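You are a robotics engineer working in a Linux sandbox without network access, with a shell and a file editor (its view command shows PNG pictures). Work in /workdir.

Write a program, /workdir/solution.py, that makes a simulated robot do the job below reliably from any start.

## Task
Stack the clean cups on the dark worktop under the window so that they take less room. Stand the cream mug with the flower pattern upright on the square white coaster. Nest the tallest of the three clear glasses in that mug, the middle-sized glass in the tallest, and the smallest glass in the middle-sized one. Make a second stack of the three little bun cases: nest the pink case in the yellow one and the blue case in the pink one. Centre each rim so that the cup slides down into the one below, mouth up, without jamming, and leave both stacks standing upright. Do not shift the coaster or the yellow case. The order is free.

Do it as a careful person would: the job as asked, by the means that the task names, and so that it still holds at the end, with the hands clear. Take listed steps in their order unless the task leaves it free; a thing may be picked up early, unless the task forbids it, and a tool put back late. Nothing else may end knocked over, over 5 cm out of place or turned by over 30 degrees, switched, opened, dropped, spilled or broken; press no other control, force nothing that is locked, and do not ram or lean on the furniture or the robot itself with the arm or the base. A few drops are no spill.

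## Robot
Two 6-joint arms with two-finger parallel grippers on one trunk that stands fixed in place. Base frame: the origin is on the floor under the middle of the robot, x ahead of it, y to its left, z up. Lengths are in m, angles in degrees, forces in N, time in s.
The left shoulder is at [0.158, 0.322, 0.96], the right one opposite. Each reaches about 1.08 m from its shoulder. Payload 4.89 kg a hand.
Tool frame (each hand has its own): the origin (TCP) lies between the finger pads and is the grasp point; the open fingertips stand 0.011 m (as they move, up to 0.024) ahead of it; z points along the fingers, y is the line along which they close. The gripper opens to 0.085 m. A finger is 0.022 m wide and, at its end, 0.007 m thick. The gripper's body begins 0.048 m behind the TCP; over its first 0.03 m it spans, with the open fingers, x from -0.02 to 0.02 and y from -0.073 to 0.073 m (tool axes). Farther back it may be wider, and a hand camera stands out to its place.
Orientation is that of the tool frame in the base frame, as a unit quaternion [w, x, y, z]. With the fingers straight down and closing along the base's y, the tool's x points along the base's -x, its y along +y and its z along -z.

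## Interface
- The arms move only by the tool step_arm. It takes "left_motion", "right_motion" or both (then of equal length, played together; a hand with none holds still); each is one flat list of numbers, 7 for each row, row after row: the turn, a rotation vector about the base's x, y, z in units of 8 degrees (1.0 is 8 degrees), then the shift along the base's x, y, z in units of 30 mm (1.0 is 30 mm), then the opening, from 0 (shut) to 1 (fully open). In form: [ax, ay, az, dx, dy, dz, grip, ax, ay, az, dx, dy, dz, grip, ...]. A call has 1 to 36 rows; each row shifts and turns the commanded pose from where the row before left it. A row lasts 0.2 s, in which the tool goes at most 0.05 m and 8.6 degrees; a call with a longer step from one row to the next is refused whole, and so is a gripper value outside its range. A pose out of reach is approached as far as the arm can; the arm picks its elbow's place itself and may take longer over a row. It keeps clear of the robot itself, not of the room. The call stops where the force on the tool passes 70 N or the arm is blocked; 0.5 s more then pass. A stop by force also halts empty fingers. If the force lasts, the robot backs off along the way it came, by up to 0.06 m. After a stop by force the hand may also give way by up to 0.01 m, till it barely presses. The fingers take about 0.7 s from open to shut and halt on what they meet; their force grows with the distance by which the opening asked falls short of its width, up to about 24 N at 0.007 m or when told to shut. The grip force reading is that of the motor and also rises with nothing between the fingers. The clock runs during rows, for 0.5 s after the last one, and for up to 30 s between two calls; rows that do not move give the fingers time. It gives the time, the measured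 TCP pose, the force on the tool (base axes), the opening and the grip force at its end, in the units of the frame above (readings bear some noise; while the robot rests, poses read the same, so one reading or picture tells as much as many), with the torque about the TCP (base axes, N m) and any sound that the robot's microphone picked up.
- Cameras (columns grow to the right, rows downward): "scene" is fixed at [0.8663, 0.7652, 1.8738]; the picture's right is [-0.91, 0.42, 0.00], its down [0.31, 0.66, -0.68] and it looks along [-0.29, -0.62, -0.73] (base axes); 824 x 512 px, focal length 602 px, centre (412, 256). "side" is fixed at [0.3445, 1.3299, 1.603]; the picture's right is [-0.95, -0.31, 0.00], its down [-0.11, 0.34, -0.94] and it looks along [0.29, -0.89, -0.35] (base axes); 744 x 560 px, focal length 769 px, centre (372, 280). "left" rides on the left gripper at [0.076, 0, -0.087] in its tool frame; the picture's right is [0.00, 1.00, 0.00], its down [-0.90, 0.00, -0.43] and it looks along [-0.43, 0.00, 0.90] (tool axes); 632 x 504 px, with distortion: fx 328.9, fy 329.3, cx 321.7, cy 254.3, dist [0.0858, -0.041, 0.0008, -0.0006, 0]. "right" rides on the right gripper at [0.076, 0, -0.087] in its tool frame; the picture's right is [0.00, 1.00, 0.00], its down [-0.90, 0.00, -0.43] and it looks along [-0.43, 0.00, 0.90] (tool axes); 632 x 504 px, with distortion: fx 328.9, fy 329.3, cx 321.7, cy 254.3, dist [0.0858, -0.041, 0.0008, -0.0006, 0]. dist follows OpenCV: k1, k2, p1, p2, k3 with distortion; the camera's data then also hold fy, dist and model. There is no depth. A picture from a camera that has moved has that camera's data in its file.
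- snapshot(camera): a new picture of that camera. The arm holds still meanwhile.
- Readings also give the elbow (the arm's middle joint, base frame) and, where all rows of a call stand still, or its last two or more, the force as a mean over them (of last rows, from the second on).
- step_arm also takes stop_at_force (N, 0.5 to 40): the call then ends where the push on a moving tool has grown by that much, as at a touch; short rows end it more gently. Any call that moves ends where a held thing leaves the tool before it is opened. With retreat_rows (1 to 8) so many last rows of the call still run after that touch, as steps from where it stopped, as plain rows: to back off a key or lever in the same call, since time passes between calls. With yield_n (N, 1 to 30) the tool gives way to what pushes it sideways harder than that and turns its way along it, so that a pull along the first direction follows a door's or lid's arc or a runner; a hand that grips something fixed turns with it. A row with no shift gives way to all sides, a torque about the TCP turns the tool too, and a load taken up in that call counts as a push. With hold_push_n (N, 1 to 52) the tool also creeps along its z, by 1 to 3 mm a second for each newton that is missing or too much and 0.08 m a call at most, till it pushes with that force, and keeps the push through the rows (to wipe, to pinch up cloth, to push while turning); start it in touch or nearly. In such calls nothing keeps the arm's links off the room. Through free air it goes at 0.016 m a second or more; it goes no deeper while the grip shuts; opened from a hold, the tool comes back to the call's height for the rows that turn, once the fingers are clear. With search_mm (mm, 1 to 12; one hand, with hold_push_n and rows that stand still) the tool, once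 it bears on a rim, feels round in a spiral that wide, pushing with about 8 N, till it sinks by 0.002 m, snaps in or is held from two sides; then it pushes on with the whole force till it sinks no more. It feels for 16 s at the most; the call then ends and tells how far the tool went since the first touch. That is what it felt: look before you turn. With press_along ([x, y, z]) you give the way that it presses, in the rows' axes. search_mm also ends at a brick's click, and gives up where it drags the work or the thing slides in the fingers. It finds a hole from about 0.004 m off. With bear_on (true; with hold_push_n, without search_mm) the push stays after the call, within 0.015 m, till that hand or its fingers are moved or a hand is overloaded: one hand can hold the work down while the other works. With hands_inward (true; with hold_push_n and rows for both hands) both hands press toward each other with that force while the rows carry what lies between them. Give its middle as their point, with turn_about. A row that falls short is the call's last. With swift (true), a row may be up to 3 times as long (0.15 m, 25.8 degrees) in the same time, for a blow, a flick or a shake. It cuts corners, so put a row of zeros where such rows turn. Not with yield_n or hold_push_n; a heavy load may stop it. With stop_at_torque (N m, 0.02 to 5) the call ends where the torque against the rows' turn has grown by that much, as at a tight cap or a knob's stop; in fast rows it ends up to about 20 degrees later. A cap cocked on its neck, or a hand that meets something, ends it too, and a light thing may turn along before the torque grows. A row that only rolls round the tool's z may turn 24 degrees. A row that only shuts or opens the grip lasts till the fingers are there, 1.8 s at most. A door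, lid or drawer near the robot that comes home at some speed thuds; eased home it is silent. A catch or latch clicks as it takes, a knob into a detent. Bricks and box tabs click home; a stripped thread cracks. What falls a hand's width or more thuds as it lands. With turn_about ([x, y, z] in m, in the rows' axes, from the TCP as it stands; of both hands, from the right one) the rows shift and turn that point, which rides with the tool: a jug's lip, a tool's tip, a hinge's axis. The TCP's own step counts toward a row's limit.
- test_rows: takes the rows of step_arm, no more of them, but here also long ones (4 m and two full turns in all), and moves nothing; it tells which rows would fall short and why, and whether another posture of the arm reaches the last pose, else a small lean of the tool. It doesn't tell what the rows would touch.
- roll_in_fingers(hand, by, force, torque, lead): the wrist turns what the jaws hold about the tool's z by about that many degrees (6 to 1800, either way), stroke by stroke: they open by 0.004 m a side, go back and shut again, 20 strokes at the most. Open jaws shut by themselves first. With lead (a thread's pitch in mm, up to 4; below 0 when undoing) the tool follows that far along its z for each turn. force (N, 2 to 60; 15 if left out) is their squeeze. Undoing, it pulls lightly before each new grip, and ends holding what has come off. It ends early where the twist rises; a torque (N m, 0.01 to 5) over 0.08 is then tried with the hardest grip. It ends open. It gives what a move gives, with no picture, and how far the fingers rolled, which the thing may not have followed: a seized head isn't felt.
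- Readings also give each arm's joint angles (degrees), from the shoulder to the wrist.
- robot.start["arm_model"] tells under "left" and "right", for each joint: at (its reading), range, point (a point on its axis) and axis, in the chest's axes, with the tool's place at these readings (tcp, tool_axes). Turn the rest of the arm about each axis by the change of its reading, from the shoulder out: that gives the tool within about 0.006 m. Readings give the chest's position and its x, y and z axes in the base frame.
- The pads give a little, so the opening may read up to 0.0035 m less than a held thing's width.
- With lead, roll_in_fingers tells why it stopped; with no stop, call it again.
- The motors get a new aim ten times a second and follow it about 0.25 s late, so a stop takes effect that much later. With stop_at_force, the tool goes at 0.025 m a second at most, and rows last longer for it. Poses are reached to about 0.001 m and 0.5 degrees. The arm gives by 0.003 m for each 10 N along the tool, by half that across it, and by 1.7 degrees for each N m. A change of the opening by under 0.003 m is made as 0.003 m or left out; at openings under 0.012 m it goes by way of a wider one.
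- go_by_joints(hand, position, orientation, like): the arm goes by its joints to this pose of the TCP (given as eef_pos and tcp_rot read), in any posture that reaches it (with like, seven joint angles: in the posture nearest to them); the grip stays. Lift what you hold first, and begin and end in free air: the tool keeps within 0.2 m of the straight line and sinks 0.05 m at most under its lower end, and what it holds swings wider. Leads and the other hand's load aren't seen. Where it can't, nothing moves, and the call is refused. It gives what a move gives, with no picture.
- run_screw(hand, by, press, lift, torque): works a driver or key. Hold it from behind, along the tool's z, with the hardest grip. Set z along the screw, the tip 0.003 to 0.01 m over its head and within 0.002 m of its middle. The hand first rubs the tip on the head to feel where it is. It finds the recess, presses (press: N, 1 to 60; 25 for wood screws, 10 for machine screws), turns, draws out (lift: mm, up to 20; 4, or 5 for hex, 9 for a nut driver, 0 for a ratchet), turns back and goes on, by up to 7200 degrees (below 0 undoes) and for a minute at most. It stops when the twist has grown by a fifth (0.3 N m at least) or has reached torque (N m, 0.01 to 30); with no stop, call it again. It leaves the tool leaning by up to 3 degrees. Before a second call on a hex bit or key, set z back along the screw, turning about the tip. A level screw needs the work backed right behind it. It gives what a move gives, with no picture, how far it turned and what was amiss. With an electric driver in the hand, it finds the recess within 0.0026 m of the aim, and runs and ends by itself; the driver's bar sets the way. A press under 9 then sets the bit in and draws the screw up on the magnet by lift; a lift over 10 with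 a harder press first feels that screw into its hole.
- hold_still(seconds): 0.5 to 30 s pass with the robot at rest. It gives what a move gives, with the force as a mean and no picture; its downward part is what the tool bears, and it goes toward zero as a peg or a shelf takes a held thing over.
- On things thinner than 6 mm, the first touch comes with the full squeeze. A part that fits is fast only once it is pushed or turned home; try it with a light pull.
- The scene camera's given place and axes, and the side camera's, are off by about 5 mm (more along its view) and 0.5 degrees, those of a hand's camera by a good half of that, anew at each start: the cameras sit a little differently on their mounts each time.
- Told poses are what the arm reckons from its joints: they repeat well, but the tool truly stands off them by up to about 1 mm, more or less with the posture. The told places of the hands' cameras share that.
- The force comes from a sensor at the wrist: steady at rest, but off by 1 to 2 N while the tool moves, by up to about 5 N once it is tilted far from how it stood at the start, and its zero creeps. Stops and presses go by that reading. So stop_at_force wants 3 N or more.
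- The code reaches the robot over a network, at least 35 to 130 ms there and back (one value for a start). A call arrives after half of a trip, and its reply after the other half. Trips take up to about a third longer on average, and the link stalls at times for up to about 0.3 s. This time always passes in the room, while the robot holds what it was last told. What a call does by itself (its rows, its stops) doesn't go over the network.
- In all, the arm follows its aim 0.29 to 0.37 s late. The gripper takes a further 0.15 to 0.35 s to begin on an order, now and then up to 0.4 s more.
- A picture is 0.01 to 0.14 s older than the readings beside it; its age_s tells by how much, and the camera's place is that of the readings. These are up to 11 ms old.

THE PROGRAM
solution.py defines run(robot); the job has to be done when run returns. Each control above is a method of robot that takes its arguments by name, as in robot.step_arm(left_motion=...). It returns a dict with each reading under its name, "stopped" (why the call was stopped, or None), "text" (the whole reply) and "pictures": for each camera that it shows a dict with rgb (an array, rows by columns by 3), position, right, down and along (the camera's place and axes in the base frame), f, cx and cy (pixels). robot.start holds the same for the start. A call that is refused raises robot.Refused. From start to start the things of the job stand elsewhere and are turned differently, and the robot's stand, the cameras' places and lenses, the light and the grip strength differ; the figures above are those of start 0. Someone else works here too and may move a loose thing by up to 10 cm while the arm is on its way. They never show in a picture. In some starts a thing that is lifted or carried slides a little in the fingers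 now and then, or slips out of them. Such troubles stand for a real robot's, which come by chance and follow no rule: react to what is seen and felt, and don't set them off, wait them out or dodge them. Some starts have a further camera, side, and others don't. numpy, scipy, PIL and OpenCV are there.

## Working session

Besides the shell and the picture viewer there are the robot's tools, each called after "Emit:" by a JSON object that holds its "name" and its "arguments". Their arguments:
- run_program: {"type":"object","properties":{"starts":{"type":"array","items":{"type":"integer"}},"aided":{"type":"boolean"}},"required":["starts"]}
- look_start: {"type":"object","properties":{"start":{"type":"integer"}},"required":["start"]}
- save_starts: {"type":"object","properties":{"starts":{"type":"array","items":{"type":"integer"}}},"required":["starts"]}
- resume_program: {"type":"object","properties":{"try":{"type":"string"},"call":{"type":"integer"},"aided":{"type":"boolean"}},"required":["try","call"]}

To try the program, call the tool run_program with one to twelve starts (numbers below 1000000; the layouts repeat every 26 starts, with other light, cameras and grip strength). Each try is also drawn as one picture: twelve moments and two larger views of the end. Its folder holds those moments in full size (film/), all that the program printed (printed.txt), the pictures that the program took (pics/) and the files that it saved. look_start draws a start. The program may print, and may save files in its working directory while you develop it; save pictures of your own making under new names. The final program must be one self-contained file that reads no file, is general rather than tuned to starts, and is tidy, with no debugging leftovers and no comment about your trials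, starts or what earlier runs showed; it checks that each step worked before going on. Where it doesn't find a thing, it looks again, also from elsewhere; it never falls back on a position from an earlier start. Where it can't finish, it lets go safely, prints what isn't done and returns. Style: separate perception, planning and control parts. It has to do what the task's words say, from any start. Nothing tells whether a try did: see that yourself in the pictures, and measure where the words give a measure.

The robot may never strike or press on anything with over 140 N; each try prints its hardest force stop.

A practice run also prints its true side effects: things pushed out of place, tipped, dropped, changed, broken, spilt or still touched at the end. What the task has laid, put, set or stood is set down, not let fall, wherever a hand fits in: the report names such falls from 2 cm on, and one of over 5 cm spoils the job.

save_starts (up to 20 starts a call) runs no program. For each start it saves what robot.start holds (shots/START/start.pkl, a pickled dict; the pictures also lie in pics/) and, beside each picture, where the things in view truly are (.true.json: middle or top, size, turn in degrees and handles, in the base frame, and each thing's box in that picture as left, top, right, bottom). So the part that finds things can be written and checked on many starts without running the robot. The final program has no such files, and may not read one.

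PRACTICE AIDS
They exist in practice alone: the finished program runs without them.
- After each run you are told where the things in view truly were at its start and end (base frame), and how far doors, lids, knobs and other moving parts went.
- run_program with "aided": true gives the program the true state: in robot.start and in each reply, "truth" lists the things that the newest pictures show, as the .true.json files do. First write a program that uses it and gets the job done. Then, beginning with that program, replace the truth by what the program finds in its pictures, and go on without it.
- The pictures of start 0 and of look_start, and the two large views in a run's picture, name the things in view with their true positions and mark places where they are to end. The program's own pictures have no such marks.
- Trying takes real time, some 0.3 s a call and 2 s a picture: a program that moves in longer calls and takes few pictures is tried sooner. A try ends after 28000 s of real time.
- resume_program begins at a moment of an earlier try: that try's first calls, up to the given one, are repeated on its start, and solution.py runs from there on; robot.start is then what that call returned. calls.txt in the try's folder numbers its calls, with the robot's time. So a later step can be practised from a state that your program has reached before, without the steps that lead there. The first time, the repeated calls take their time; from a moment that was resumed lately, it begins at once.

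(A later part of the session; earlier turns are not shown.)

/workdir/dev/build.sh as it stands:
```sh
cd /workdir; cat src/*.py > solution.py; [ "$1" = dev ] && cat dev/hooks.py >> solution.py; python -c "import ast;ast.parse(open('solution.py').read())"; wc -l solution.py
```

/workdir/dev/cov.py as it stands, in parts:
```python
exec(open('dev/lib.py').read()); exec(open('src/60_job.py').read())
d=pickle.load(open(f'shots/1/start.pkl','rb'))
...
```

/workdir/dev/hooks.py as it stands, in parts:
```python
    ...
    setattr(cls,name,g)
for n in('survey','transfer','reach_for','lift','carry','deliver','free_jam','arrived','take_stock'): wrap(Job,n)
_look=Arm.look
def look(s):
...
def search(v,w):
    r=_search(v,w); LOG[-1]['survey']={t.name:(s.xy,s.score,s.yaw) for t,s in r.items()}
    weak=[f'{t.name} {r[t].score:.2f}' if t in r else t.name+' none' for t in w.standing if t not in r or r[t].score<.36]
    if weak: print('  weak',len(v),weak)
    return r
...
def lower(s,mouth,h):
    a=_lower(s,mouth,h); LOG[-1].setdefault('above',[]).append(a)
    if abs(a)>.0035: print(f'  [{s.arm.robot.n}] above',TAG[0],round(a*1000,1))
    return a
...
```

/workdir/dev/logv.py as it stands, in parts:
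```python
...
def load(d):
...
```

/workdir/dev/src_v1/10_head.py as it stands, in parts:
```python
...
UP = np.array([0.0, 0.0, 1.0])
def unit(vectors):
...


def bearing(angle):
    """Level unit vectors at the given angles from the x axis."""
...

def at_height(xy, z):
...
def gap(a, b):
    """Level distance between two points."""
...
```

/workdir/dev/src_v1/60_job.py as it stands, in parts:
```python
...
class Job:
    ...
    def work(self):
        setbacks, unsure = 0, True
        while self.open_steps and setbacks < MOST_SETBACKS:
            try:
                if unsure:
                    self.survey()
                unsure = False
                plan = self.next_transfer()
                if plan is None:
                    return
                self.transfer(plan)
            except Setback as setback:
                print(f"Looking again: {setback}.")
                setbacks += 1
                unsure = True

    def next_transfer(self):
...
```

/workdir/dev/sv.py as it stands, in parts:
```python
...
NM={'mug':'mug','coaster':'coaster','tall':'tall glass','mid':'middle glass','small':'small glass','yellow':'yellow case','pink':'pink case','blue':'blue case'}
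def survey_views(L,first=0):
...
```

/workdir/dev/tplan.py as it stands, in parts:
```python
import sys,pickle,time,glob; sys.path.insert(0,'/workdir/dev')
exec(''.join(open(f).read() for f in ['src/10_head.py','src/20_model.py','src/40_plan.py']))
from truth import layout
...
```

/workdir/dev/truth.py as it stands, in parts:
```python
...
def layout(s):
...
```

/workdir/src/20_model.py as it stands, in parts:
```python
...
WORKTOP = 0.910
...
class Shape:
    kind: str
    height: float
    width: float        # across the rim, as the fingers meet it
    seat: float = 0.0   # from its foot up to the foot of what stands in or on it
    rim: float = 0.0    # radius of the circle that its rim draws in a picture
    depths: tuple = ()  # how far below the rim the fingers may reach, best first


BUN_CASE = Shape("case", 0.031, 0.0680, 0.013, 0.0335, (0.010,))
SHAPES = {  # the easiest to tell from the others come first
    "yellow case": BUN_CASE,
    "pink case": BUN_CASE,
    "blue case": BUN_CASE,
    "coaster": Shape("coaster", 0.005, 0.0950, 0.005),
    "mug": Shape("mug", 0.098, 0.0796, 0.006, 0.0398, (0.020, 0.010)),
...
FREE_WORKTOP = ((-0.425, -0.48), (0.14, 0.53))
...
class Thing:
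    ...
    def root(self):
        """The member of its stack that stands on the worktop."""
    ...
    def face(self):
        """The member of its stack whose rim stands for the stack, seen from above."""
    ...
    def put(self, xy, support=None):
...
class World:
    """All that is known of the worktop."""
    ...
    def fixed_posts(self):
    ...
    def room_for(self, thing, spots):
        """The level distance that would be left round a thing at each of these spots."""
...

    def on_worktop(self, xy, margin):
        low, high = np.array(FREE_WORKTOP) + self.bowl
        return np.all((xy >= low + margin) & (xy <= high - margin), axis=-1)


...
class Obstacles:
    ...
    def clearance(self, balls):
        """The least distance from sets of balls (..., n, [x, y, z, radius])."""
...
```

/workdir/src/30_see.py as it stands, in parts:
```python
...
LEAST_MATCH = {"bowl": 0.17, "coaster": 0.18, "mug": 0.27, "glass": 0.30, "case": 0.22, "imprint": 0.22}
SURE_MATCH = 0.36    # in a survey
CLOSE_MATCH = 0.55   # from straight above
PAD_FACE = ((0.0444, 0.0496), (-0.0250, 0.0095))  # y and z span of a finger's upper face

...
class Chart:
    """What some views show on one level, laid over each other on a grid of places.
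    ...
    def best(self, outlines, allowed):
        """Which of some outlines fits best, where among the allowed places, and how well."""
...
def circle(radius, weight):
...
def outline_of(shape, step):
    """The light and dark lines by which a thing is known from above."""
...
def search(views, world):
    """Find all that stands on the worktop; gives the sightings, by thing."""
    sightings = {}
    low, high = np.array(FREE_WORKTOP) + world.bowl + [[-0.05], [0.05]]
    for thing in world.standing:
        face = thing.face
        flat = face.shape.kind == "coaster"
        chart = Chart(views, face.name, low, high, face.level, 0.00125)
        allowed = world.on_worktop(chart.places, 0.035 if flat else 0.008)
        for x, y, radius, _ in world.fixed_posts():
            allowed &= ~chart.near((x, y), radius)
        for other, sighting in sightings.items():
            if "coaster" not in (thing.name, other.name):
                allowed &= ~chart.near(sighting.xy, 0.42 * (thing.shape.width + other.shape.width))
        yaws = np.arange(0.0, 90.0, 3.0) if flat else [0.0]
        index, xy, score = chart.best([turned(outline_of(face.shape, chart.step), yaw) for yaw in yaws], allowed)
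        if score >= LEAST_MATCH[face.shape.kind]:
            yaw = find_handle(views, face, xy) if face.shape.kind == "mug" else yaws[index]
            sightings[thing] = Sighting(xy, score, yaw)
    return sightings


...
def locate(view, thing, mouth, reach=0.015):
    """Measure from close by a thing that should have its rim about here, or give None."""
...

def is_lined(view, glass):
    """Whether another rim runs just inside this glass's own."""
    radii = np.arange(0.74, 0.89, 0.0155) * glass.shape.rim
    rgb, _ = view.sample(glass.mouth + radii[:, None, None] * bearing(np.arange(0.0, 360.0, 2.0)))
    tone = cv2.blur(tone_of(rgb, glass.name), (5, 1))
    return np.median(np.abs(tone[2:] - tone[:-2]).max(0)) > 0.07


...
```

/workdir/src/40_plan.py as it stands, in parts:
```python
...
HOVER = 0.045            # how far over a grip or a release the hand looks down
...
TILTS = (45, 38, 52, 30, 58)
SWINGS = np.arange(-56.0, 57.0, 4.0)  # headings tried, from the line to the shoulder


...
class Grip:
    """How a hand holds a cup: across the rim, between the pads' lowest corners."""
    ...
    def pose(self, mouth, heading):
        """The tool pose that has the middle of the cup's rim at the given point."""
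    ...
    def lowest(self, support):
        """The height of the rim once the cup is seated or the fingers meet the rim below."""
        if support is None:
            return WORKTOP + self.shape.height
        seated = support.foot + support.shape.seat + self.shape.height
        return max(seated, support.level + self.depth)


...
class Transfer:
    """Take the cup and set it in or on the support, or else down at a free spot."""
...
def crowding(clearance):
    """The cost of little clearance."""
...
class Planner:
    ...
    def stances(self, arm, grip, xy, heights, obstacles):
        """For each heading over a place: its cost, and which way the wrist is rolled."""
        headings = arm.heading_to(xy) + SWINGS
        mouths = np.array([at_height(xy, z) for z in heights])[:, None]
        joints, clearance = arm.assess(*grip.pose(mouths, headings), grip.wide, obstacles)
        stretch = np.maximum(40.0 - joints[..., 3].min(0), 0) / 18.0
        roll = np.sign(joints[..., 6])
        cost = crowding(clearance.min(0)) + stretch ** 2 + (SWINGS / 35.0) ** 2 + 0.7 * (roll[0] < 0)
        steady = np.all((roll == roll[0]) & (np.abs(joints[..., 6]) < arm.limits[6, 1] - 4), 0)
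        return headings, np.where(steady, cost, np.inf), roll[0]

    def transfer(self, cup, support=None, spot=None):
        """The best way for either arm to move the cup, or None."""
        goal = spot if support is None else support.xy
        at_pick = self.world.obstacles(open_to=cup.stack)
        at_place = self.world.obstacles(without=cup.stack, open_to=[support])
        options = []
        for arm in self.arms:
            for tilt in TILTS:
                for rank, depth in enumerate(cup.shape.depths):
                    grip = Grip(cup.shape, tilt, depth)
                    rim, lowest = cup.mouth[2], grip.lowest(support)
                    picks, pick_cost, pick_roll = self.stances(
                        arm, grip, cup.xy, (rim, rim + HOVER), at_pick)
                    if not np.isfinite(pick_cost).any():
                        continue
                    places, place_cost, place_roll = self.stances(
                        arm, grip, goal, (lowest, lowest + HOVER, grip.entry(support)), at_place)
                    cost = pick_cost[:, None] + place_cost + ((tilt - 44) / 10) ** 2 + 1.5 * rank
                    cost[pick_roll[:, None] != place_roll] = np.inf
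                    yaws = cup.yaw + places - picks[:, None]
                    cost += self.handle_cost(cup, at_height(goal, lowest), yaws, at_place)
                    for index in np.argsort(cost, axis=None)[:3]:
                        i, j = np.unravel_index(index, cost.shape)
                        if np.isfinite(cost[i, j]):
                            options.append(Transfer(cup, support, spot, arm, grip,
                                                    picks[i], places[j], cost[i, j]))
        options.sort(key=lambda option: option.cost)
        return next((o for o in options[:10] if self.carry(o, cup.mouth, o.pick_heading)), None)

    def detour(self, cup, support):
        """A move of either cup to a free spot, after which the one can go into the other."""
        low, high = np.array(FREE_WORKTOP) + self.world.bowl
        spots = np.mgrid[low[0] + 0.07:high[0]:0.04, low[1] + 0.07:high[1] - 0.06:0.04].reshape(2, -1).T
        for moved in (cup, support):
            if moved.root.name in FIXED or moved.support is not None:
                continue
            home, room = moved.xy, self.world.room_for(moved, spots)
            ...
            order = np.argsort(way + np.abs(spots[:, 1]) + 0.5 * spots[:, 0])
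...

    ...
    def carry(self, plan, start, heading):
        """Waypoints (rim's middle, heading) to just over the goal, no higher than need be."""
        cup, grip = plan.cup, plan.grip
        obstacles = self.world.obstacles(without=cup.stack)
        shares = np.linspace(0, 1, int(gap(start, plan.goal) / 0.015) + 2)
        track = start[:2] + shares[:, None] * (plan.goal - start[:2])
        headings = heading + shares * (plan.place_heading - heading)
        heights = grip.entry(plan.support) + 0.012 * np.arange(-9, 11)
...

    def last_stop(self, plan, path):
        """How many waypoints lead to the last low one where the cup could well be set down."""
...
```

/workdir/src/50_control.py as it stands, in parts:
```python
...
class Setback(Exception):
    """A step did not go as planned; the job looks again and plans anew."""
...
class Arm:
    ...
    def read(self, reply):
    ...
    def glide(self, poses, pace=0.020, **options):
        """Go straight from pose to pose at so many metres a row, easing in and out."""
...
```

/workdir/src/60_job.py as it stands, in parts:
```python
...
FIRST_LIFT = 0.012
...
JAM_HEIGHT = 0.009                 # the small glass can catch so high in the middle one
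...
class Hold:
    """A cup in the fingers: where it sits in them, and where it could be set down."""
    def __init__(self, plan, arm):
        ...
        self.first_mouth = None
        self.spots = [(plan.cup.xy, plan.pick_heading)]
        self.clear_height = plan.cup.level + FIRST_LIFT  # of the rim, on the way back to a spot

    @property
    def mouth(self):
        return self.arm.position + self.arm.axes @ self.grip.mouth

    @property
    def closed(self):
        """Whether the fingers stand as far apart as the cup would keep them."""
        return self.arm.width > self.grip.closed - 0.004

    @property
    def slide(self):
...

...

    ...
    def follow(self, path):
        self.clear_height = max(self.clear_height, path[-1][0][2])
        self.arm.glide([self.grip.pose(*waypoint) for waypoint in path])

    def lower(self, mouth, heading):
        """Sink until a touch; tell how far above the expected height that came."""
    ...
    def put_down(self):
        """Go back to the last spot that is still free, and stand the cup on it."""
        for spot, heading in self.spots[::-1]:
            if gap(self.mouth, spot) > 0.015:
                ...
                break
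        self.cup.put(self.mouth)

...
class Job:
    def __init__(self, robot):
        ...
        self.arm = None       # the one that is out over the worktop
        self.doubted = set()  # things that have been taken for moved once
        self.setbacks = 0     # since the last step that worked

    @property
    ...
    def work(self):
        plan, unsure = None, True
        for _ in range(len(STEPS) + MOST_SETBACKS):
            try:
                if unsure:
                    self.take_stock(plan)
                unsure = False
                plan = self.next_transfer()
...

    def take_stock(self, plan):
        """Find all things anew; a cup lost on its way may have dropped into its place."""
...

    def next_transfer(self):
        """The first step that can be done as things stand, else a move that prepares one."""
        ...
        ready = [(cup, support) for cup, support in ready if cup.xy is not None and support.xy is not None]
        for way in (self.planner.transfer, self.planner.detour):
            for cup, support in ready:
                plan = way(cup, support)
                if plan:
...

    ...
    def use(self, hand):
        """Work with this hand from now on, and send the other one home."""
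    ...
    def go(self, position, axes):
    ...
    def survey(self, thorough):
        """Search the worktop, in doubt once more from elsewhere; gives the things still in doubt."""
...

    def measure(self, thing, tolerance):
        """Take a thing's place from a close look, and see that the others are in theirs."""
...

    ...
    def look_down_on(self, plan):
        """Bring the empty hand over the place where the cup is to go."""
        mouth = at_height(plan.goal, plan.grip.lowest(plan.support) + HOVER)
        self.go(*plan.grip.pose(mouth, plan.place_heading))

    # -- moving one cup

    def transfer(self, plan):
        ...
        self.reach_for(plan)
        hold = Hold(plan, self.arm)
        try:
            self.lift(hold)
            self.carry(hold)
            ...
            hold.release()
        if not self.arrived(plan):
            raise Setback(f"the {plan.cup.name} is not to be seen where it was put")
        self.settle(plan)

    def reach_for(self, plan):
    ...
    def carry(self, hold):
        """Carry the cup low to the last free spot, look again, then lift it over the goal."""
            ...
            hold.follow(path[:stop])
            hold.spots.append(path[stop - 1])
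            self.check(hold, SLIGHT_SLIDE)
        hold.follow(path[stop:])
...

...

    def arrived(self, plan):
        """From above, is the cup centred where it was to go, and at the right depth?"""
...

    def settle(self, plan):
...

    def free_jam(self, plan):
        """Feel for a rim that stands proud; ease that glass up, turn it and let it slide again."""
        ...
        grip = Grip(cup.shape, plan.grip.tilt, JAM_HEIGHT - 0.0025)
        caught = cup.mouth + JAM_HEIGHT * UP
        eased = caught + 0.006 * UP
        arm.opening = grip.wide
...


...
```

View /workdir/dev/z.jpg

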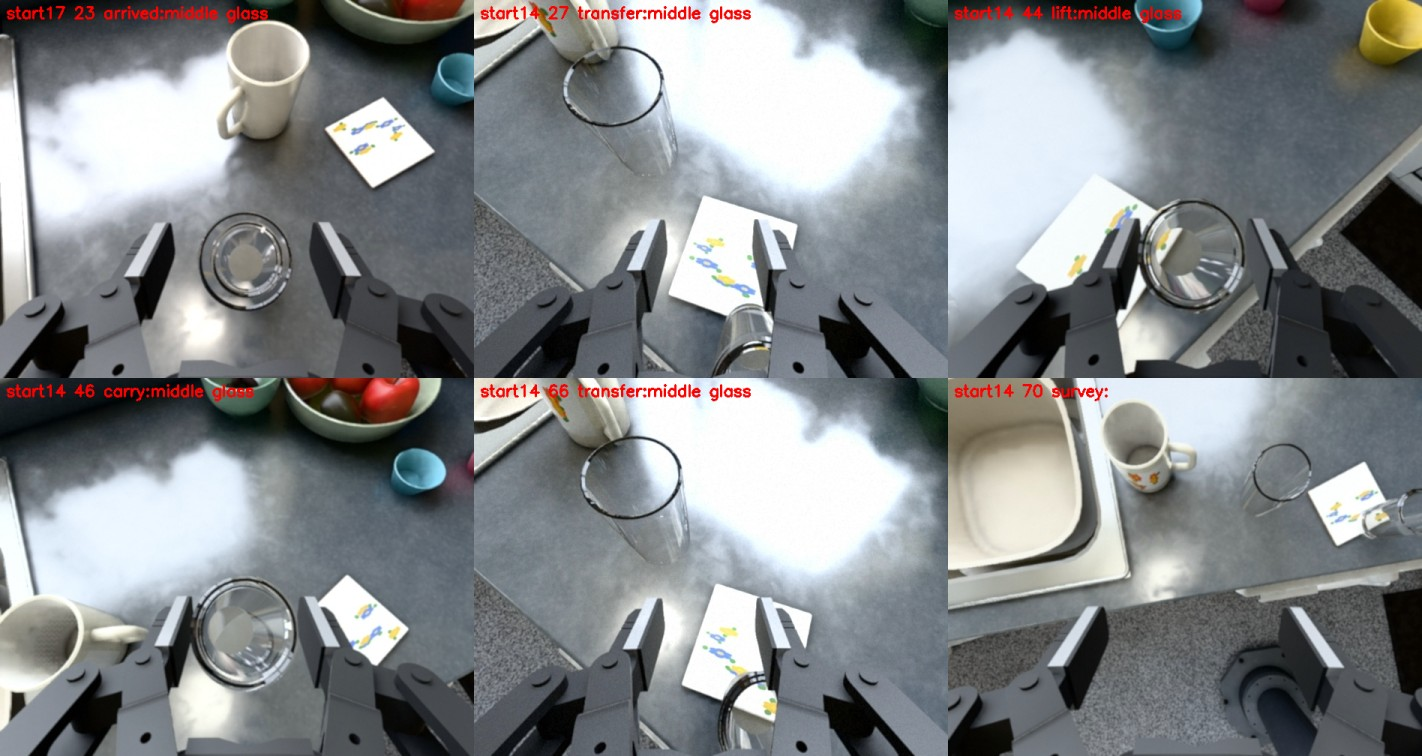

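```bash
cd /workdir && cat dev/sv.py; time python dev/sv.py runs/008* 2>&1 | cut -c1-200
```

```text
exec(open('dev/lib.py').read())
import glob
from truth import layout
NM={'mug':'mug','coaster':'coaster','tall':'tall glass','mid':'middle glass','small':'small glass','yellow':'yellow case','pink':'pink case','blue':'blue case'}
def survey_views(L,first=0):
    es=L[first:first+6]; vs=[]
    for h in('left','right'):
        err=next(e['err'] for e in L if e['hand']==h and e['err'] is not None)
        vs+=[view(e,err) for e in es if e['hand']==h]
    return vs
if __name__=='__main__':
  for r in sys.argv[1:]:
    r=r.rstrip('/').split('/')[-1]
    L=load(r); s=int(r.split('start')[1]); T={NM[k]:v for k,v in layout(s).items() if k in NM}
    vs=survey_views(L); W=World(); W.bowl=find_bowl(vs); out=f'{r:14s} bowl {W.bowl} '
    low, high = np.array(FREE_WORKTOP) + W.bowl + [[-0.05], [0.05]]
    for th in W.standing:
        ch=Chart(vs,th.name,low,high,th.level,0.00125); al=W.on_worktop(ch.places,.035 if th.name=='coaster' else .008)
        for x,y,rad,_ in W.fixed_posts(): al&=~ch.near((x,y),rad)
        yaws=np.arange(0.,90,3) if th.name=='coaster' else [0.]
        o=[turned(outline_of(th.shape,ch.step),y) for y in yaws]
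        _,xy,sc=ch.best(o,ch.near(T[th.name],.008))
        for n in T:
            if n==th.name or list(SHAPES).index(n)<list(SHAPES).index(th.name) and 'coaster' not in (n,th.name): al&=~ch.near(T[n],.42*(th.shape.width+SHAPES[n].width) if n!=th.name else .02)
        _,xy2,sc2=ch.best(o,al)
        out+=f'| {th.name[:3]} {sc:.2f}/{sc2:.2f} {1e3*gap(xy,T[th.name]):.0f} '
    print(out)
008_start12    bowl [ 1.1558 -0.1214] | yel 0.49/0.09 1 | pin 0.37/0.09 1 | blu 0.38/0.12 2 | coa 0.37/0.23 1 | mug 0.34/0.22 2 | tal 0.63/0.29 0 | mid 0.66/0.19 0 | sma 0.59/0.19 1 
008_start13    bowl [ 1.1099 -0.123 ] | yel 0.49/0.12 2 | pin 0.43/0.05 2 | blu 0.43/0.10 2 | coa 0.36/0.20 2 | mug 0.39/0.24 2 | tal 0.57/0.17 1 | mid 0.60/0.21 1 | sma 0.59/0.19 1 
008_start14    bowl [ 1.0614 -0.1732] | yel 0.49/0.10 3 | pin 0.49/0.04 4 | blu 0.36/0.11 4 | coa 0.81/0.34 2 | mug 0.31/0.23 3 | tal 0.59/0.28 1 | mid 0.55/0.19 2 | sma 0.55/0.23 2 
008_start17    bowl [ 1.109  -0.1228] | yel 0.51/0.12 2 | pin 0.50/0.05 2 | blu 0.43/0.14 3 | coa 0.71/0.31 1 | mug 0.50/0.27 1 | tal 0.65/0.28 0 | mid 0.56/0.17 1 | sma 0.63/0.25 1 
008_start18    bowl [ 1.1074 -0.1291] | yel 0.49/0.12 2 | pin 0.53/0.09 2 | blu 0.49/0.17 1 | coa 0.74/0.32 2 | mug 0.62/0.27 2 | tal 0.65/0.21 1 | mid 0.48/0.20 1 | sma 0.59/0.21 2 
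008_start19    bowl [ 1.0607 -0.1221] | yel 0.51/0.15 1 | pin 0.48/0.04 1 | blu 0.49/0.15 1 | coa 0.82/0.34 1 | mug 0.52/0.22 1 | tal 0.59/0.18 0 | mid 0.64/0.19 0 | sma 0.54/0.21 1 
008_start22    bowl [ 1.1108 -0.12  ] | yel 0.45/0.14 2 | pin 0.46/0.06 3 | blu 0.46/0.12 1 | coa 0.76/0.34 2 | mug 0.55/0.22 1 | tal 0.63/0.22 1 | mid 0.63/0.18 1 | sma 0.64/0.21 2 
008_start23    bowl [ 1.0609 -0.1196] | yel 0.45/0.17 1 | pin 0.57/0.09 3 | blu 0.48/0.13 1 | coa 0.76/0.33 3 | mug 0.41/0.25 1 | tal 0.82/0.23 2 | mid 0.52/0.21 3 | sma 0.65/0.20 3 
008_start4     bowl [ 1.1573 -0.1221] | yel 0.45/0.11 4 | pin 0.45/0.13 3 | blu 0.39/0.13 3 | coa 0.78/0.37 2 | mug 0.43/0.24 1 | tal 0.59/0.42 1 | mid 0.63/0.18 1 | sma 0.61/0.19 2 
008_start5     bowl [ 1.1074 -0.1212] | yel 0.52/0.15 1 | pin 0.42/0.09 2 | blu 0.40/0.15 2 | coa 0.73/0.30 1 | mug 0.34/0.25 0 | tal 0.54/0.21 1 | mid 0.51/0.18 1 | sma 0.62/0.21 1 
008_start6     bowl [ 1.1551 -0.1203] | yel 0.63/0.14 1 | pin 0.42/0.14 1 | blu 0.42/0.13 2 | coa 0.60/0.27 2 | mug 0.47/0.24 3 | tal 0.60/0.37 1 | mid 0.73/0.24 1 | sma 0.65/0.23 1 
008_start8     bowl [ 1.1087 -0.1231] | yel 0.52/0.13 2 | pin 0.47/0.06 2 | blu 0.48/0.14 2 | coa 0.68/0.32 1 | mug 0.58/0.22 2 | tal 0.61/0.17 1 | mid 0.54/0.23 1 | sma 0.57/0.20 1 
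real	1m12.703s
user	1m11.670s
sys	0m2.716s
```

```bash
cd /workdir && cat > dev/t6.py <<'E'
exec(open('dev/sv.py').read().split("if __name__")[0])
import os
C=[]
for r in sorted(glob.glob('runs/008*'))+['runs/007_start7','runs/007_start9','runs/007_start10','runs/007_start11']:
    r=os.path.basename(r); L=load(r); s=int(r.split('start')[1]); T={NM[k]:v for k,v in layout(s).items() if k in NM}
    vs=survey_views(L); W=World(); W.bowl=L[8]['bowl']; th=W['mug']
    low, high = np.array(FREE_WORKTOP) + W.bowl + [[-0.05], [0.05]]
    ch=Chart(vs,'mug',low,high,th.level,.00125); al=W.on_worktop(ch.places,.008)
    for x,y,rad,_ in W.fixed_posts(): al&=~ch.near((x,y),rad)
    for n in('yellow case','pink case','blue case'): al&=~ch.near(T[n],.06)
    C.append((r,ch,al&~ch.near(T['mug'],.02),ch.near(T['mug'],.008),T['mug']))
for r,ch,_,near,t in C[:5]:
    _,xy,_=ch.best([outline_of(SHAPES['mug'],.00125)],near); d=np.linalg.norm(ch.places-xy,axis=-1); R=sum(ch.reliefs)
    print(r,np.round([R[abs(d-q)<.0005].mean() for q in np.arange(.031,.0461,.001)],2))
for name,lines in dict(now=[(.0379,1),(.0417,-1)],a=[(.0380,1),(.0415,-.6),(.0345,-.4)],b=[(.0380,1),(.0412,-.5),(.0350,-.5)],c=[(.0383,1),(.0415,-.5),(.0348,-.5)],d=[(.0380,1),(.0415,-.3),(.0348,-.7)]).items():
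    o=np.vstack([circle(*l) for l in lines]); s=np.array([(ch.best([o],near)[2],ch.best([o],al)[2]) for _,ch,al,near,_ in C])
    print(name,'true %.2f..%.2f false ..%.2f least ratio %.2f'%(s[:,0].min(),s[:,0].max(),s[:,1].max(),(s[:,0]/s[:,1]).min()))
E
python dev/t6.py
```

```text
008_start12 [-0.29 -0.33 -0.35 -0.25  0.04  0.23  0.42  0.55  0.56  0.39  0.1  -0.11 -0.17 -0.17 -0.11 -0.03]
008_start13 [-0.38 -0.46 -0.43 -0.31 -0.02  0.24  0.49  0.72  0.67  0.34  0.06 -0.04 -0.16 -0.25 -0.21 -0.14]
008_start14 [-0.43 -0.44 -0.39 -0.29  0.01  0.32  0.61  0.7   0.68  0.54  0.23  0.1   0.    0.02  0.    0.01]
008_start17 [-0.48 -0.53 -0.52 -0.37  0.03  0.56  0.78  0.81  0.76  0.44 -0.02 -0.25 -0.33 -0.29 -0.22 -0.08]
008_start18 [-0.56 -0.57 -0.46 -0.26  0.12  0.51  0.83  0.84  0.54  0.14 -0.16 -0.38 -0.4  -0.36 -0.26 -0.17]
now true 0.31..0.69 false ..0.27 least ratio 1.34
a true 0.35..0.59 false ..0.33 least ratio 1.25
b true 0.30..0.49 false ..0.27 least ratio 1.28
c true 0.34..0.55 false ..0.29 least ratio 1.36
d true 0.35..0.55 false ..0.33 least ratio 1.22
```

```bash
cd /workdir && sed -i 's/^for r,ch,_,near,t in C\[:5\]/for r,ch,_,near,t in []/; s/^for name,lines in dict(.*)\.items():/for name,lines in dict(a=[(.0382,1),(.0432,-.5),(.0330,-.5)],b=[(.0382,1),(.0432,-.7),(.0330,-.3)],c=[(.0382,1),(.0425,-.6),(.0335,-.4)],d=[(.0372,.5),(.0388,.5),(.0432,-.6),(.0328,-.4)],e=[(.0382,1),(.0432,-1)]).items():/' dev/t6.py && python dev/t6.py
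```

```text
a true 0.45..0.70 false ..0.53 least ratio 1.00
b true 0.43..0.72 false ..0.44 least ratio 1.13
c true 0.43..0.69 false ..0.45 least ratio 1.14
d true 0.42..0.69 false ..0.49 least ratio 1.04
e true 0.38..0.75 false ..0.31 least ratio 1.44
```

```bash
cd /workdir && python - <<'E'
def rep(a,b):
    global s
    assert a in s,a
    s=s.replace(a,b)
def between(a,b,new):
    global s
    i=s.index(a); j=s.index(b,i); s=s[:i]+new+s[j:]

p='src/20_model.py'; s=open(p).read()
rep("""    def on_worktop(self, xy, margin):""","""    def is_perched(self, cup):
        \"\"\"Whether the cup may stand askew, with part of its foot on the coaster.\"\"\"
        coaster = self["coaster"]
        if coaster.xy is None or cup.shape.kind == "mug":
            return False
        offset = bearing(coaster.yaw + np.array([0.0, 90.0]))[:, :2] @ (cup.xy - coaster.xy)
        return np.linalg.norm(np.maximum(np.abs(offset) - coaster.shape.width / 2, 0)) < 0.65 * cup.shape.width

    def on_worktop(self, xy, margin):""")
open(p,'w').write(s)

p='src/30_see.py'; s=open(p).read()
rep("SURE_MATCH = 0.36    # in a survey\nCLOSE_MATCH = 0.55   # from straight above\n",
    "HINT_MATCH = 0.17    # in a survey, worth a closer look\nSURE_MATCH = 0.36\nIN_MUG_MATCH = 0.62  # the empty mug's inner edge looks a little like a glass\n")
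rep("        if score >= LEAST_MATCH[face.shape.kind]:\n","        if score >= HINT_MATCH:\n")
rep("""            if "coaster" not in (thing.name, other.name):""","""            if "coaster" not in (thing.name, other.name) and sighting.score >= LEAST_MATCH[other.shape.kind]:""")
open(p,'w').write(s)

p='src/40_plan.py'; s=open(p).read()
rep("SWINGS = np.arange(-56.0, 57.0, 4.0)  # headings tried, from the line to the shoulder\n",
    "SWINGS = np.arange(-56.0, 57.0, 4.0)  # headings tried, from the line to the shoulder\n"
    "BOWS = (0.0, 0.04, -0.04, 0.08, -0.08, 0.13, -0.13)  # how far a carry may bend aside\n")
rep("""        cost = crowding(clearance.min(0)) + stretch ** 2 + (SWINGS / 35.0) ** 2 + 0.7 * (roll[0] < 0)
""","""        cost = crowding(clearance.min(0)) + stretch ** 2 + (SWINGS / 35.0) ** 2 + 0.7 * (roll[0] < 0)
        cost += ((grip.tilt - 44) / 14) ** 2
""")
rep("cost = pick_cost[:, None] + place_cost + ((tilt - 44) / 10) ** 2 + 1.5 * rank","cost = pick_cost[:, None] + place_cost + 1.5 * rank")
rep("""    def detour(self, cup, support):""","""    def viewpoint(self, cup, support, spot=None):
        \"\"\"A plan that only brings the empty hand over where the cup may be, or None.\"\"\"
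        goal = spot if support is None else support.xy
        obstacles = self.world.obstacles(without=cup.stack, open_to=[support])
        options = []
        for arm in self.arms:
            for tilt in TILTS:
                grip = Grip(cup.shape, tilt, cup.shape.depths[0])
                headings, cost, _ = self.stances(arm, grip, goal, [grip.lowest(support) + HOVER], obstacles)
                heading = headings[np.argmin(cost)]
                if np.isfinite(cost.min()):
                    options.append(Transfer(cup, support, spot, arm, grip, heading, heading, cost.min()))
        return min(options, key=lambda option: option.cost, default=None)

    def detour(self, cup, support):""")
rep("""        \"\"\"Waypoints (rim's middle, heading) to just over the goal, no higher than need be.\"\"\"
        cup, grip = plan.cup, plan.grip
        obstacles = self.world.obstacles(without=cup.stack)
        shares = np.linspace(0, 1, int(gap(start, plan.goal) / 0.015) + 2)
        track = start[:2] + shares[:, None] * (plan.goal - start[:2])
""","""        \"\"\"Waypoints (rim's middle, heading) to just over the goal, or None.\"\"\"
        paths = [self.skim(plan, start, heading, bow) for bow in BOWS]
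        return min(filter(None, paths), key=lambda path: self.exposure(plan.cup, path), default=None)

    def exposure(self, cup, path):
        \"\"\"How long the cup travels high up, over other things or near the worktop's edge.\"\"\"
        mouths = np.array([mouth for mouth, _ in path])
        drop = mouths[:, 2] - cup.shape.height - WORKTOP
        drop += 0.06 * (self.world.room_for(cup, mouths[:, :2]) < 0)
        drop += 0.12 * ~self.world.on_worktop(mouths[:, :2], 0.04)
        return drop[1:] @ np.linalg.norm(np.diff(mouths[:, :2], axis=0), axis=1)

    def skim(self, plan, start, heading, bow):
        \"\"\"Waypoints along a track that bends aside so far, no higher than need be; or None.\"\"\"
        cup, grip, way = plan.cup, plan.grip, plan.goal - start[:2]
        obstacles = self.world.obstacles(without=cup.stack)
        shares = np.linspace(0, 1, int(np.hypot(gap(start, plan.goal), 3 * bow) / 0.015) + 2)
        aside = bearing(np.degrees(np.arctan2(way[0], -way[1])))[:2]
        track = start[:2] + np.outer(shares, way) + np.outer(bow * np.sin(np.pi * shares), aside)
""")
open(p,'w').write(s)

p='src/60_job.py'; s=open(p).read()
rep("""        self.spots = [(plan.cup.xy, plan.pick_heading)]
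        self.clear_height = plan.cup.level + FIRST_LIFT  # of the rim, on the way back to a spot
""","""        self.trail = [(plan.cup.mouth + FIRST_LIFT * UP, plan.pick_heading)]
        self.stops = [0]  # the waypoints of the trail that lie over a free spot
""")
rep("""        self.clear_height = max(self.clear_height, path[-1][0][2])
""","""        self.trail += path
""")
between("        for spot, heading in self.spots[::-1]:","        self.cup.put(self.mouth)","""        for stop in self.stops[::-1]:
            spot, heading = self.trail[stop]
            if gap(self.mouth, spot) > 0.015:
                here = np.argmin([gap(self.mouth, mouth) + 0.01 * abs(self.mouth[2] - mouth[2])
                                  for mouth, _ in self.trail])
                self.arm.glide([self.grip.pose(*waypoint) for waypoint in self.trail[stop:max(here, stop) + 1][::-1]])
            if self.lower(at_height(self.mouth, WORKTOP + self.cup.shape.height), heading) < 0.012:
                break
""")
rep("            hold.spots.append(path[stop - 1])\n","            hold.stops.append(stop)\n")
rep("""        plan, unsure = None, True
""","""        unsure = True
""")
rep("self.take_stock(plan)\n","self.take_stock()\n")
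between("    def take_stock(self, plan):","    def next_transfer","""    def take_stock(self):
        \"\"\"Find all things anew, and go close to those in doubt.\"\"\"
        for thing in self.survey(thorough=self.setbacks > 1):
            if thing.name != "coaster" and not (self.has_dropped_in(thing) or self.is_there(thing)):
                thing.put(None)

""")
rep("""        for way in (self.planner.transfer, self.planner.detour):
            for cup, support in ready:
""","""        perched = [(cup, support) for cup, support in ready if self.world.is_perched(cup)]
        for way, steps in ((self.planner.detour, perched), (self.planner.transfer, ready),
                           (self.planner.detour, ready)):
            for cup, support in steps:
""")
rep("""        self.doubted = set()  # things that have been taken for moved once
""","""        self.doubted = set()  # things that have been taken for moved once
        self.bound = {}       # for the cups that have been lifted, what they were to go into
""")
rep("""    def measure(self, thing, tolerance):""","""    def is_there(self, thing):
        \"\"\"Check from straight above the place that a survey hinted at.\"\"\"
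        plan = thing.xy is not None and self.planner.viewpoint(thing.face, thing.face.support, thing.xy)
        if not plan:
            return False
        self.look_down_on(plan)
        seen = locate(self.arm.look(), thing.face, thing.face.mouth, 0.025)
        if seen is not None:
            thing.put(seen.xy)
        return seen is not None

    def has_dropped_in(self, cup):
        \"\"\"Look for a lost cup in what it was carried to.\"\"\"
        support = self.bound.get(cup)
        plan = support is not None and support.xy is not None and self.planner.viewpoint(cup, support)
        if not plan:
            return False
        self.look_down_on(plan)
        return self.confirm(plan)

    def measure(self, thing, tolerance):""")
rep("""        mouth = at_height(plan.goal, plan.grip.lowest(plan.support) + HOVER)
        self.go(*plan.grip.pose(mouth, plan.place_heading))
""","""        mouth = at_height(plan.goal, plan.grip.lowest(plan.support) + HOVER)
        self.use(plan.arm.hand)
        self.go(*plan.grip.pose(mouth, plan.place_heading))
""")
rep("""        hold = Hold(plan, self.arm)
""","""        hold = Hold(plan, self.arm)
        self.bound[plan.cup] = plan.support
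""")
rep("""        if not self.arrived(plan):
            raise Setback(f"the {plan.cup.name} is not to be seen where it was put")
        self.settle(plan)
""","""        if not self.confirm(plan):
            raise Setback(f"the {plan.cup.name} is not to be seen where it was put")
""")
between("    def arrived(self, plan):","    def free_jam(self","""    def confirm(self, plan):
        \"\"\"Tell whether the cup is where it was to go; if so, see that it is seated and note it.\"\"\"
        cup, support, view = plan.cup, plan.support, self.arm.look()
        if cup.name == "small glass" and support is not None:
            seen = locate(view, support, support.mouth, 0.010)
            if seen is None:
                return False
            support.root.put(seen.xy)
            if not is_lined(view, support):
                return False
            self.free_jam(plan)
        elif not is_seated(view, cup, support, plan.goal):
            return False
        cup.put(plan.goal, support)
        return True

""")
rep("""        caught = cup.mouth + JAM_HEIGHT * UP
""","""        caught = at_height(plan.goal, cup.seated_level(plan.support) + JAM_HEIGHT)
""")
open(p,'w').write(s)

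p='src/20_model.py'; s=open(p).read()
rep("""    @property
    def foot(self):
        if self.support is None:
            return WORKTOP
        return self.support.foot + self.support.shape.seat

    @property
    def level(self):
        return self.foot + self.shape.height
""","""    @property
    def level(self):
        return self.shape.seated_level(self.support)

    @property
    def foot(self):
        return self.level - self.shape.height
""")
rep("""    depths: tuple = ()  # how far below the rim the fingers may reach, best first
""","""    depths: tuple = ()  # how far below the rim the fingers may reach, best first

    def seated_level(self, support):
        \"\"\"The height of its rim in or on the support, or else on the worktop.\"\"\"
        return self.height + (WORKTOP if support is None else support.foot + support.shape.seat)
""")
open(p,'w').write(s)
p='src/60_job.py'; s=open(p).read(); rep("cup.seated_level(","cup.shape.seated_level("); open(p,'w').write(s)
p='src/40_plan.py'; s=open(p).read()
rep("""        if support is None:
            return WORKTOP + self.shape.height
        seated = support.foot + support.shape.seat + self.shape.height
        return max(seated, support.level + self.depth)
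""","""        seated = self.shape.seated_level(support)
        return seated if support is None else max(seated, support.level + self.depth)
""")
open(p,'w').write(s)
p='src/30_see.py'; s=open(p).read()
rep("def is_lined(view, glass):","""def is_seated(view, cup, support, xy):
    \"\"\"Whether the cup stands centred at this place, and at the right depth in its support.\"\"\"
    mouth = at_height(xy, cup.shape.seated_level(support))
    seen = locate(view, cup, mouth, 0.012)
    least = IN_MUG_MATCH if support is not None and support.shape.kind == "mug" else SURE_MATCH
    return (seen is not None and seen.score >= least
            and gap(seen.xy, mouth) < 0.009 and abs(seen.mouth[2] - mouth[2]) < 0.010)


def is_lined(view, glass):""")
open(p,'w').write(s)
p='dev/hooks.py'; s=open(p).read()
rep(",'arrived','take_stock')",",'confirm','is_there','has_dropped_in')")
rep("r[t].score<.36]","r[t].score<.3]")
rep("if abs(a)>.0035:","if abs(a)>.0045:")
open(p,'w').write(s)
E
sh dev/build.sh dev; cat dev/tplan.py; cat dev/truth.py
```

```text
1518 solution.py
import sys,pickle,time,glob; sys.path.insert(0,'/workdir/dev')
exec(''.join(open(f).read() for f in ['src/10_head.py','src/20_model.py','src/40_plan.py']))
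from truth import layout
np.set_printoptions(precision=3,suppress=True,linewidth=200)
d=pickle.load(open('shots/0/start.pkl','rb'))
arms=[Kinematics(d,h) for h in ('left','right')]
for a in arms:
    q=np.array(d[a.hand+'_joint angles']); p,R,_=a.forward(q); print(p,d[a.hand+'_eef_pos'],a.inverse(p,R))
    q=q+[5,10,0,-20,40,-20,100]; p,R,_=a.forward(q); print(q,a.inverse(p,R))
NM={'mug':'mug','coaster':'coaster','tall':'tall glass','mid':'middle glass','small':'small glass','yellow':'yellow case','pink':'pink case','blue':'blue case'}
def mkworld(s):
    L=layout(s); w=World()
    for k,n in NM.items(): w[n].xy=L[k]
    w['mug'].yaw=L['mugyaw']
    xs=[L[k][0] for k in NM]
    e={0:.685,1:.635,2:.635,3:.685,4:.735,5:.685,6:.735,7:.685,8:.685,9:.635,10:.635,11:.735,12:.735,13:.685,14:.635,15:.685,16:.735,17:.685,18:.685,19:.635,20:.735,21:.685,22:.685,23:.635,24:.635,25:.685}[s]
    w.bowl=np.array([e+.43,-.13]); return w
STEPS=[('small glass','middle glass'),('middle glass','tall glass'),('tall glass','mug'),('pink case','yellow case'),('blue case','pink case'),('mug','coaster')]
if __name__=='__main__':
  for s in range(26):
    w=mkworld(s); P=Planner(w,arms); out=[]; t=time.time()
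    for a,b in STEPS:
        pl=P.transfer(w[a],w[b])
        if pl:
            path=P.carry(pl,w[a].mouth,pl.pick_heading)
            out.append(f"{pl.arm.hand[0].upper()}{pl.grip.tilt} {pl.pick_heading-pl.arm.heading_to(w[a].xy):+3.0f} {pl.place_heading-pl.arm.heading_to(w[b].xy):+3.0f} c{pl.cost:4.1f} h{100*(path[-1][0][2]-w[a].mouth[2]):2.0f}")
            w[a].yaw+=pl.place_heading-pl.pick_heading
        else: out.append('      NONE           ')
        w[a].put(w[b].xy,w[b])
    print(f'{s:2d}',' | '.join(out),f'{time.time()-t:.1f}')
import json,glob,numpy as np,os,pickle
def layout(s):
    s=s%26
    T=[]
    for f in glob.glob(f'/workdir/shots/{s}/pics/*.true.json'): T+=json.load(open(f))['things']
    L={}
    for o in T:
        n=o['name']
        if n=='flowered mug':
            a=np.radians(o['yaw']); L['mug']=np.array(o['centre'][:2])-0.0192*np.array([np.cos(a),np.sin(a)]); L['mugyaw']=o['yaw']
        if n=='coaster' and 'centre' in o: L['coaster']=np.array(o['centre'][:2]); L['cyaw']=o['yaw']
        for k,m in (('tall','tumbler'),('mid','juice glass'),('small','sherry glass')):
            if n==m and 'centre' in o: L[k]=np.array(o['centre'][:2])
        if n.startswith('microwave start'): L['mw']=o['centre']
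    T=json.load(open(f'/workdir/shots/{s}/pics/000_scene.true.json'))['things']
    b=[o for o in T if o['name']=='bun case' and 'centre' in o]
    t=[o for o in T if o['name']=='bun case' and 'top' in o]
    L['pink']=np.array(b[0]['centre'][:2]);L['blue']=np.array(b[1]['centre'][:2]); L['yellow']=np.array(t[0]['top'][:2])
    return L
if __name__=='__main__':
    names=set()
    for s in range(26):
        L=layout(s)
        def r(k):
            p=L[k]; dl=np.hypot(p[0]-.06,p[1]-.42); dr=np.hypot(p[0]-.06,p[1]+.42)
            return f"{k[:3]} {p[0]:.2f},{p[1]:+.2f} {'L' if dl<dr else 'R'}{min(dl,dr):.2f}"
        ks=['mug','coaster','tall','mid','small','yellow','pink','blue']
        md=min((np.linalg.norm(L[a]-L[b]),a,b) for a in ks for b in ks if a<b)
        print(f'{s:2d}',' | '.join(r(k) for k in ks),L.get('mw',[0,0])[:2],f'{md[0]:.3f}',md[1][:3],md[2][:3])
        for f in glob.glob(f'/workdir/shots/{s}/pics/*.true.json'): names|={o['name'] for o in json.load(open(f))['things']}
    print(names)
```

```bash
cd /workdir && cat > dev/tplan2.py <<'E'
import sys,pickle,time,glob; sys.path.insert(0,'/workdir/dev')
exec(''.join(open(f).read() for f in sorted(glob.glob('src/*.py'))))
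from truth import layout
d=pickle.load(open('shots/0/start.pkl','rb'))
NM={'mug':'mug','coaster':'coaster','tall':'tall glass','mid':'middle glass','small':'small glass','yellow':'yellow case','pink':'pink case','blue':'blue case'}
EDGE={0:.685,1:.635,2:.635,3:.685,4:.735,5:.685,6:.735,7:.685,8:.685,9:.635,10:.635,11:.735,12:.735,13:.685,14:.635,15:.685,16:.735,17:.685,18:.685,19:.635,20:.735,21:.685,22:.685,23:.635,24:.635,25:.685}
class R: start=d
def trial(k):
    rs=np.random.RandomState(k); s=k%26; L=layout(s); J=Job(R); w=J.world
    for a,n in NM.items(): w[n].xy=L[a]
    w['mug'].yaw=L['mugyaw']; w['coaster'].yaw=L['cyaw']; w.bowl=np.array([EDGE[s]+.423,-.176 if s==14 else -.126]); note=''
    if k>=26:
        th=w[list(SHAPES)[rs.randint(8)]]
        for _ in range(200):
            xy=th.xy+rs.uniform(.04,.1)*bearing(rs.uniform(0,360))[:2]
            if w.room_for(th,xy[None])[0]>(.0 if th.name in('mug','coaster') else .008) and w.on_worktop(xy,.04): th.put(xy); note=f'{th.name} {np.round(xy,2)}'; break
    out=[]; t=time.time(); worst=0; ex=0
    for _ in range(12):
        t1=time.time(); pl=J.next_transfer(); worst=max(worst,time.time()-t1)
        if pl is None: break
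        path=J.planner.carry(pl,pl.cup.mouth,pl.pick_heading); stop=J.planner.last_stop(pl,path)
        m=np.array([p[0] for p in path]); n=unit(np.array([-1,1])*(pl.goal-pl.cup.xy)[::-1]); bow=np.abs((m[:,:2]-pl.cup.xy)@n).max()
        out.append(pl.cup.name[:2]+('*' if pl.support is None else '')+(f'~{bow*100:.0f}' if bow>.01 else '')+('' if stop else '!')+(f'c{pl.cost:.0f}' if pl.cost>8 else ''))
        pl.cup.yaw+=pl.place_heading-pl.pick_heading; pl.cup.put(pl.goal,pl.support)
    return k,note,out,[x[0] for x in J.open_steps],worst
if __name__=='__main__':
    from multiprocessing import Pool
    cv2.setNumThreads(1)
    Rs=Pool(2).map(trial,range(int(sys.argv[1]),int(sys.argv[2])))
    for k,note,out,left,t in Rs:
        if k<8 or left or any('*' in o for o in out): print(k,k%26,note,' '.join(out),left or '',f'{t:.1f}s')
    print(len(Rs),'unfinished',sum(bool(r[3]) for r in Rs),'max time',max(r[4] for r in Rs))
E
export OMP_NUM_THREADS=1; time python dev/tplan2.py 0 260
```

```text
0 0  sm! mi ta~4 pi bl mu  0.1s
1 1  sm mi ta pi bl mu!  0.1s
2 2  sm~8 mi! ta pi~4 bl~8! mu  0.1s
3 3  sm~4 mi ta pi bl mu  0.1s
4 4  sm~4 mi~4 ta~4 pi bl mu!  0.1s
5 5  sm~4 mi! ta~4 pi~4 bl mu  0.1s
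6 6  sm~4 mi! ta~4 pi~4 bl mu~4  0.1s
7 7  sm~4 mi~13 ta~4 pi! bl! mu!  0.1s
89 11 coaster [ 0.91 -0.07] sm~4 mi! ta pi bl* bl mu  0.1s
210 2 blue case [ 0.76 -0.05] sm~8 mi! ta pi~4 bl* bl~4 mu  0.1s
260 unfinished 0 max time 0.12904763221740723
real	1m15.768s
user	2m22.177s
sys	0m4.612s
```

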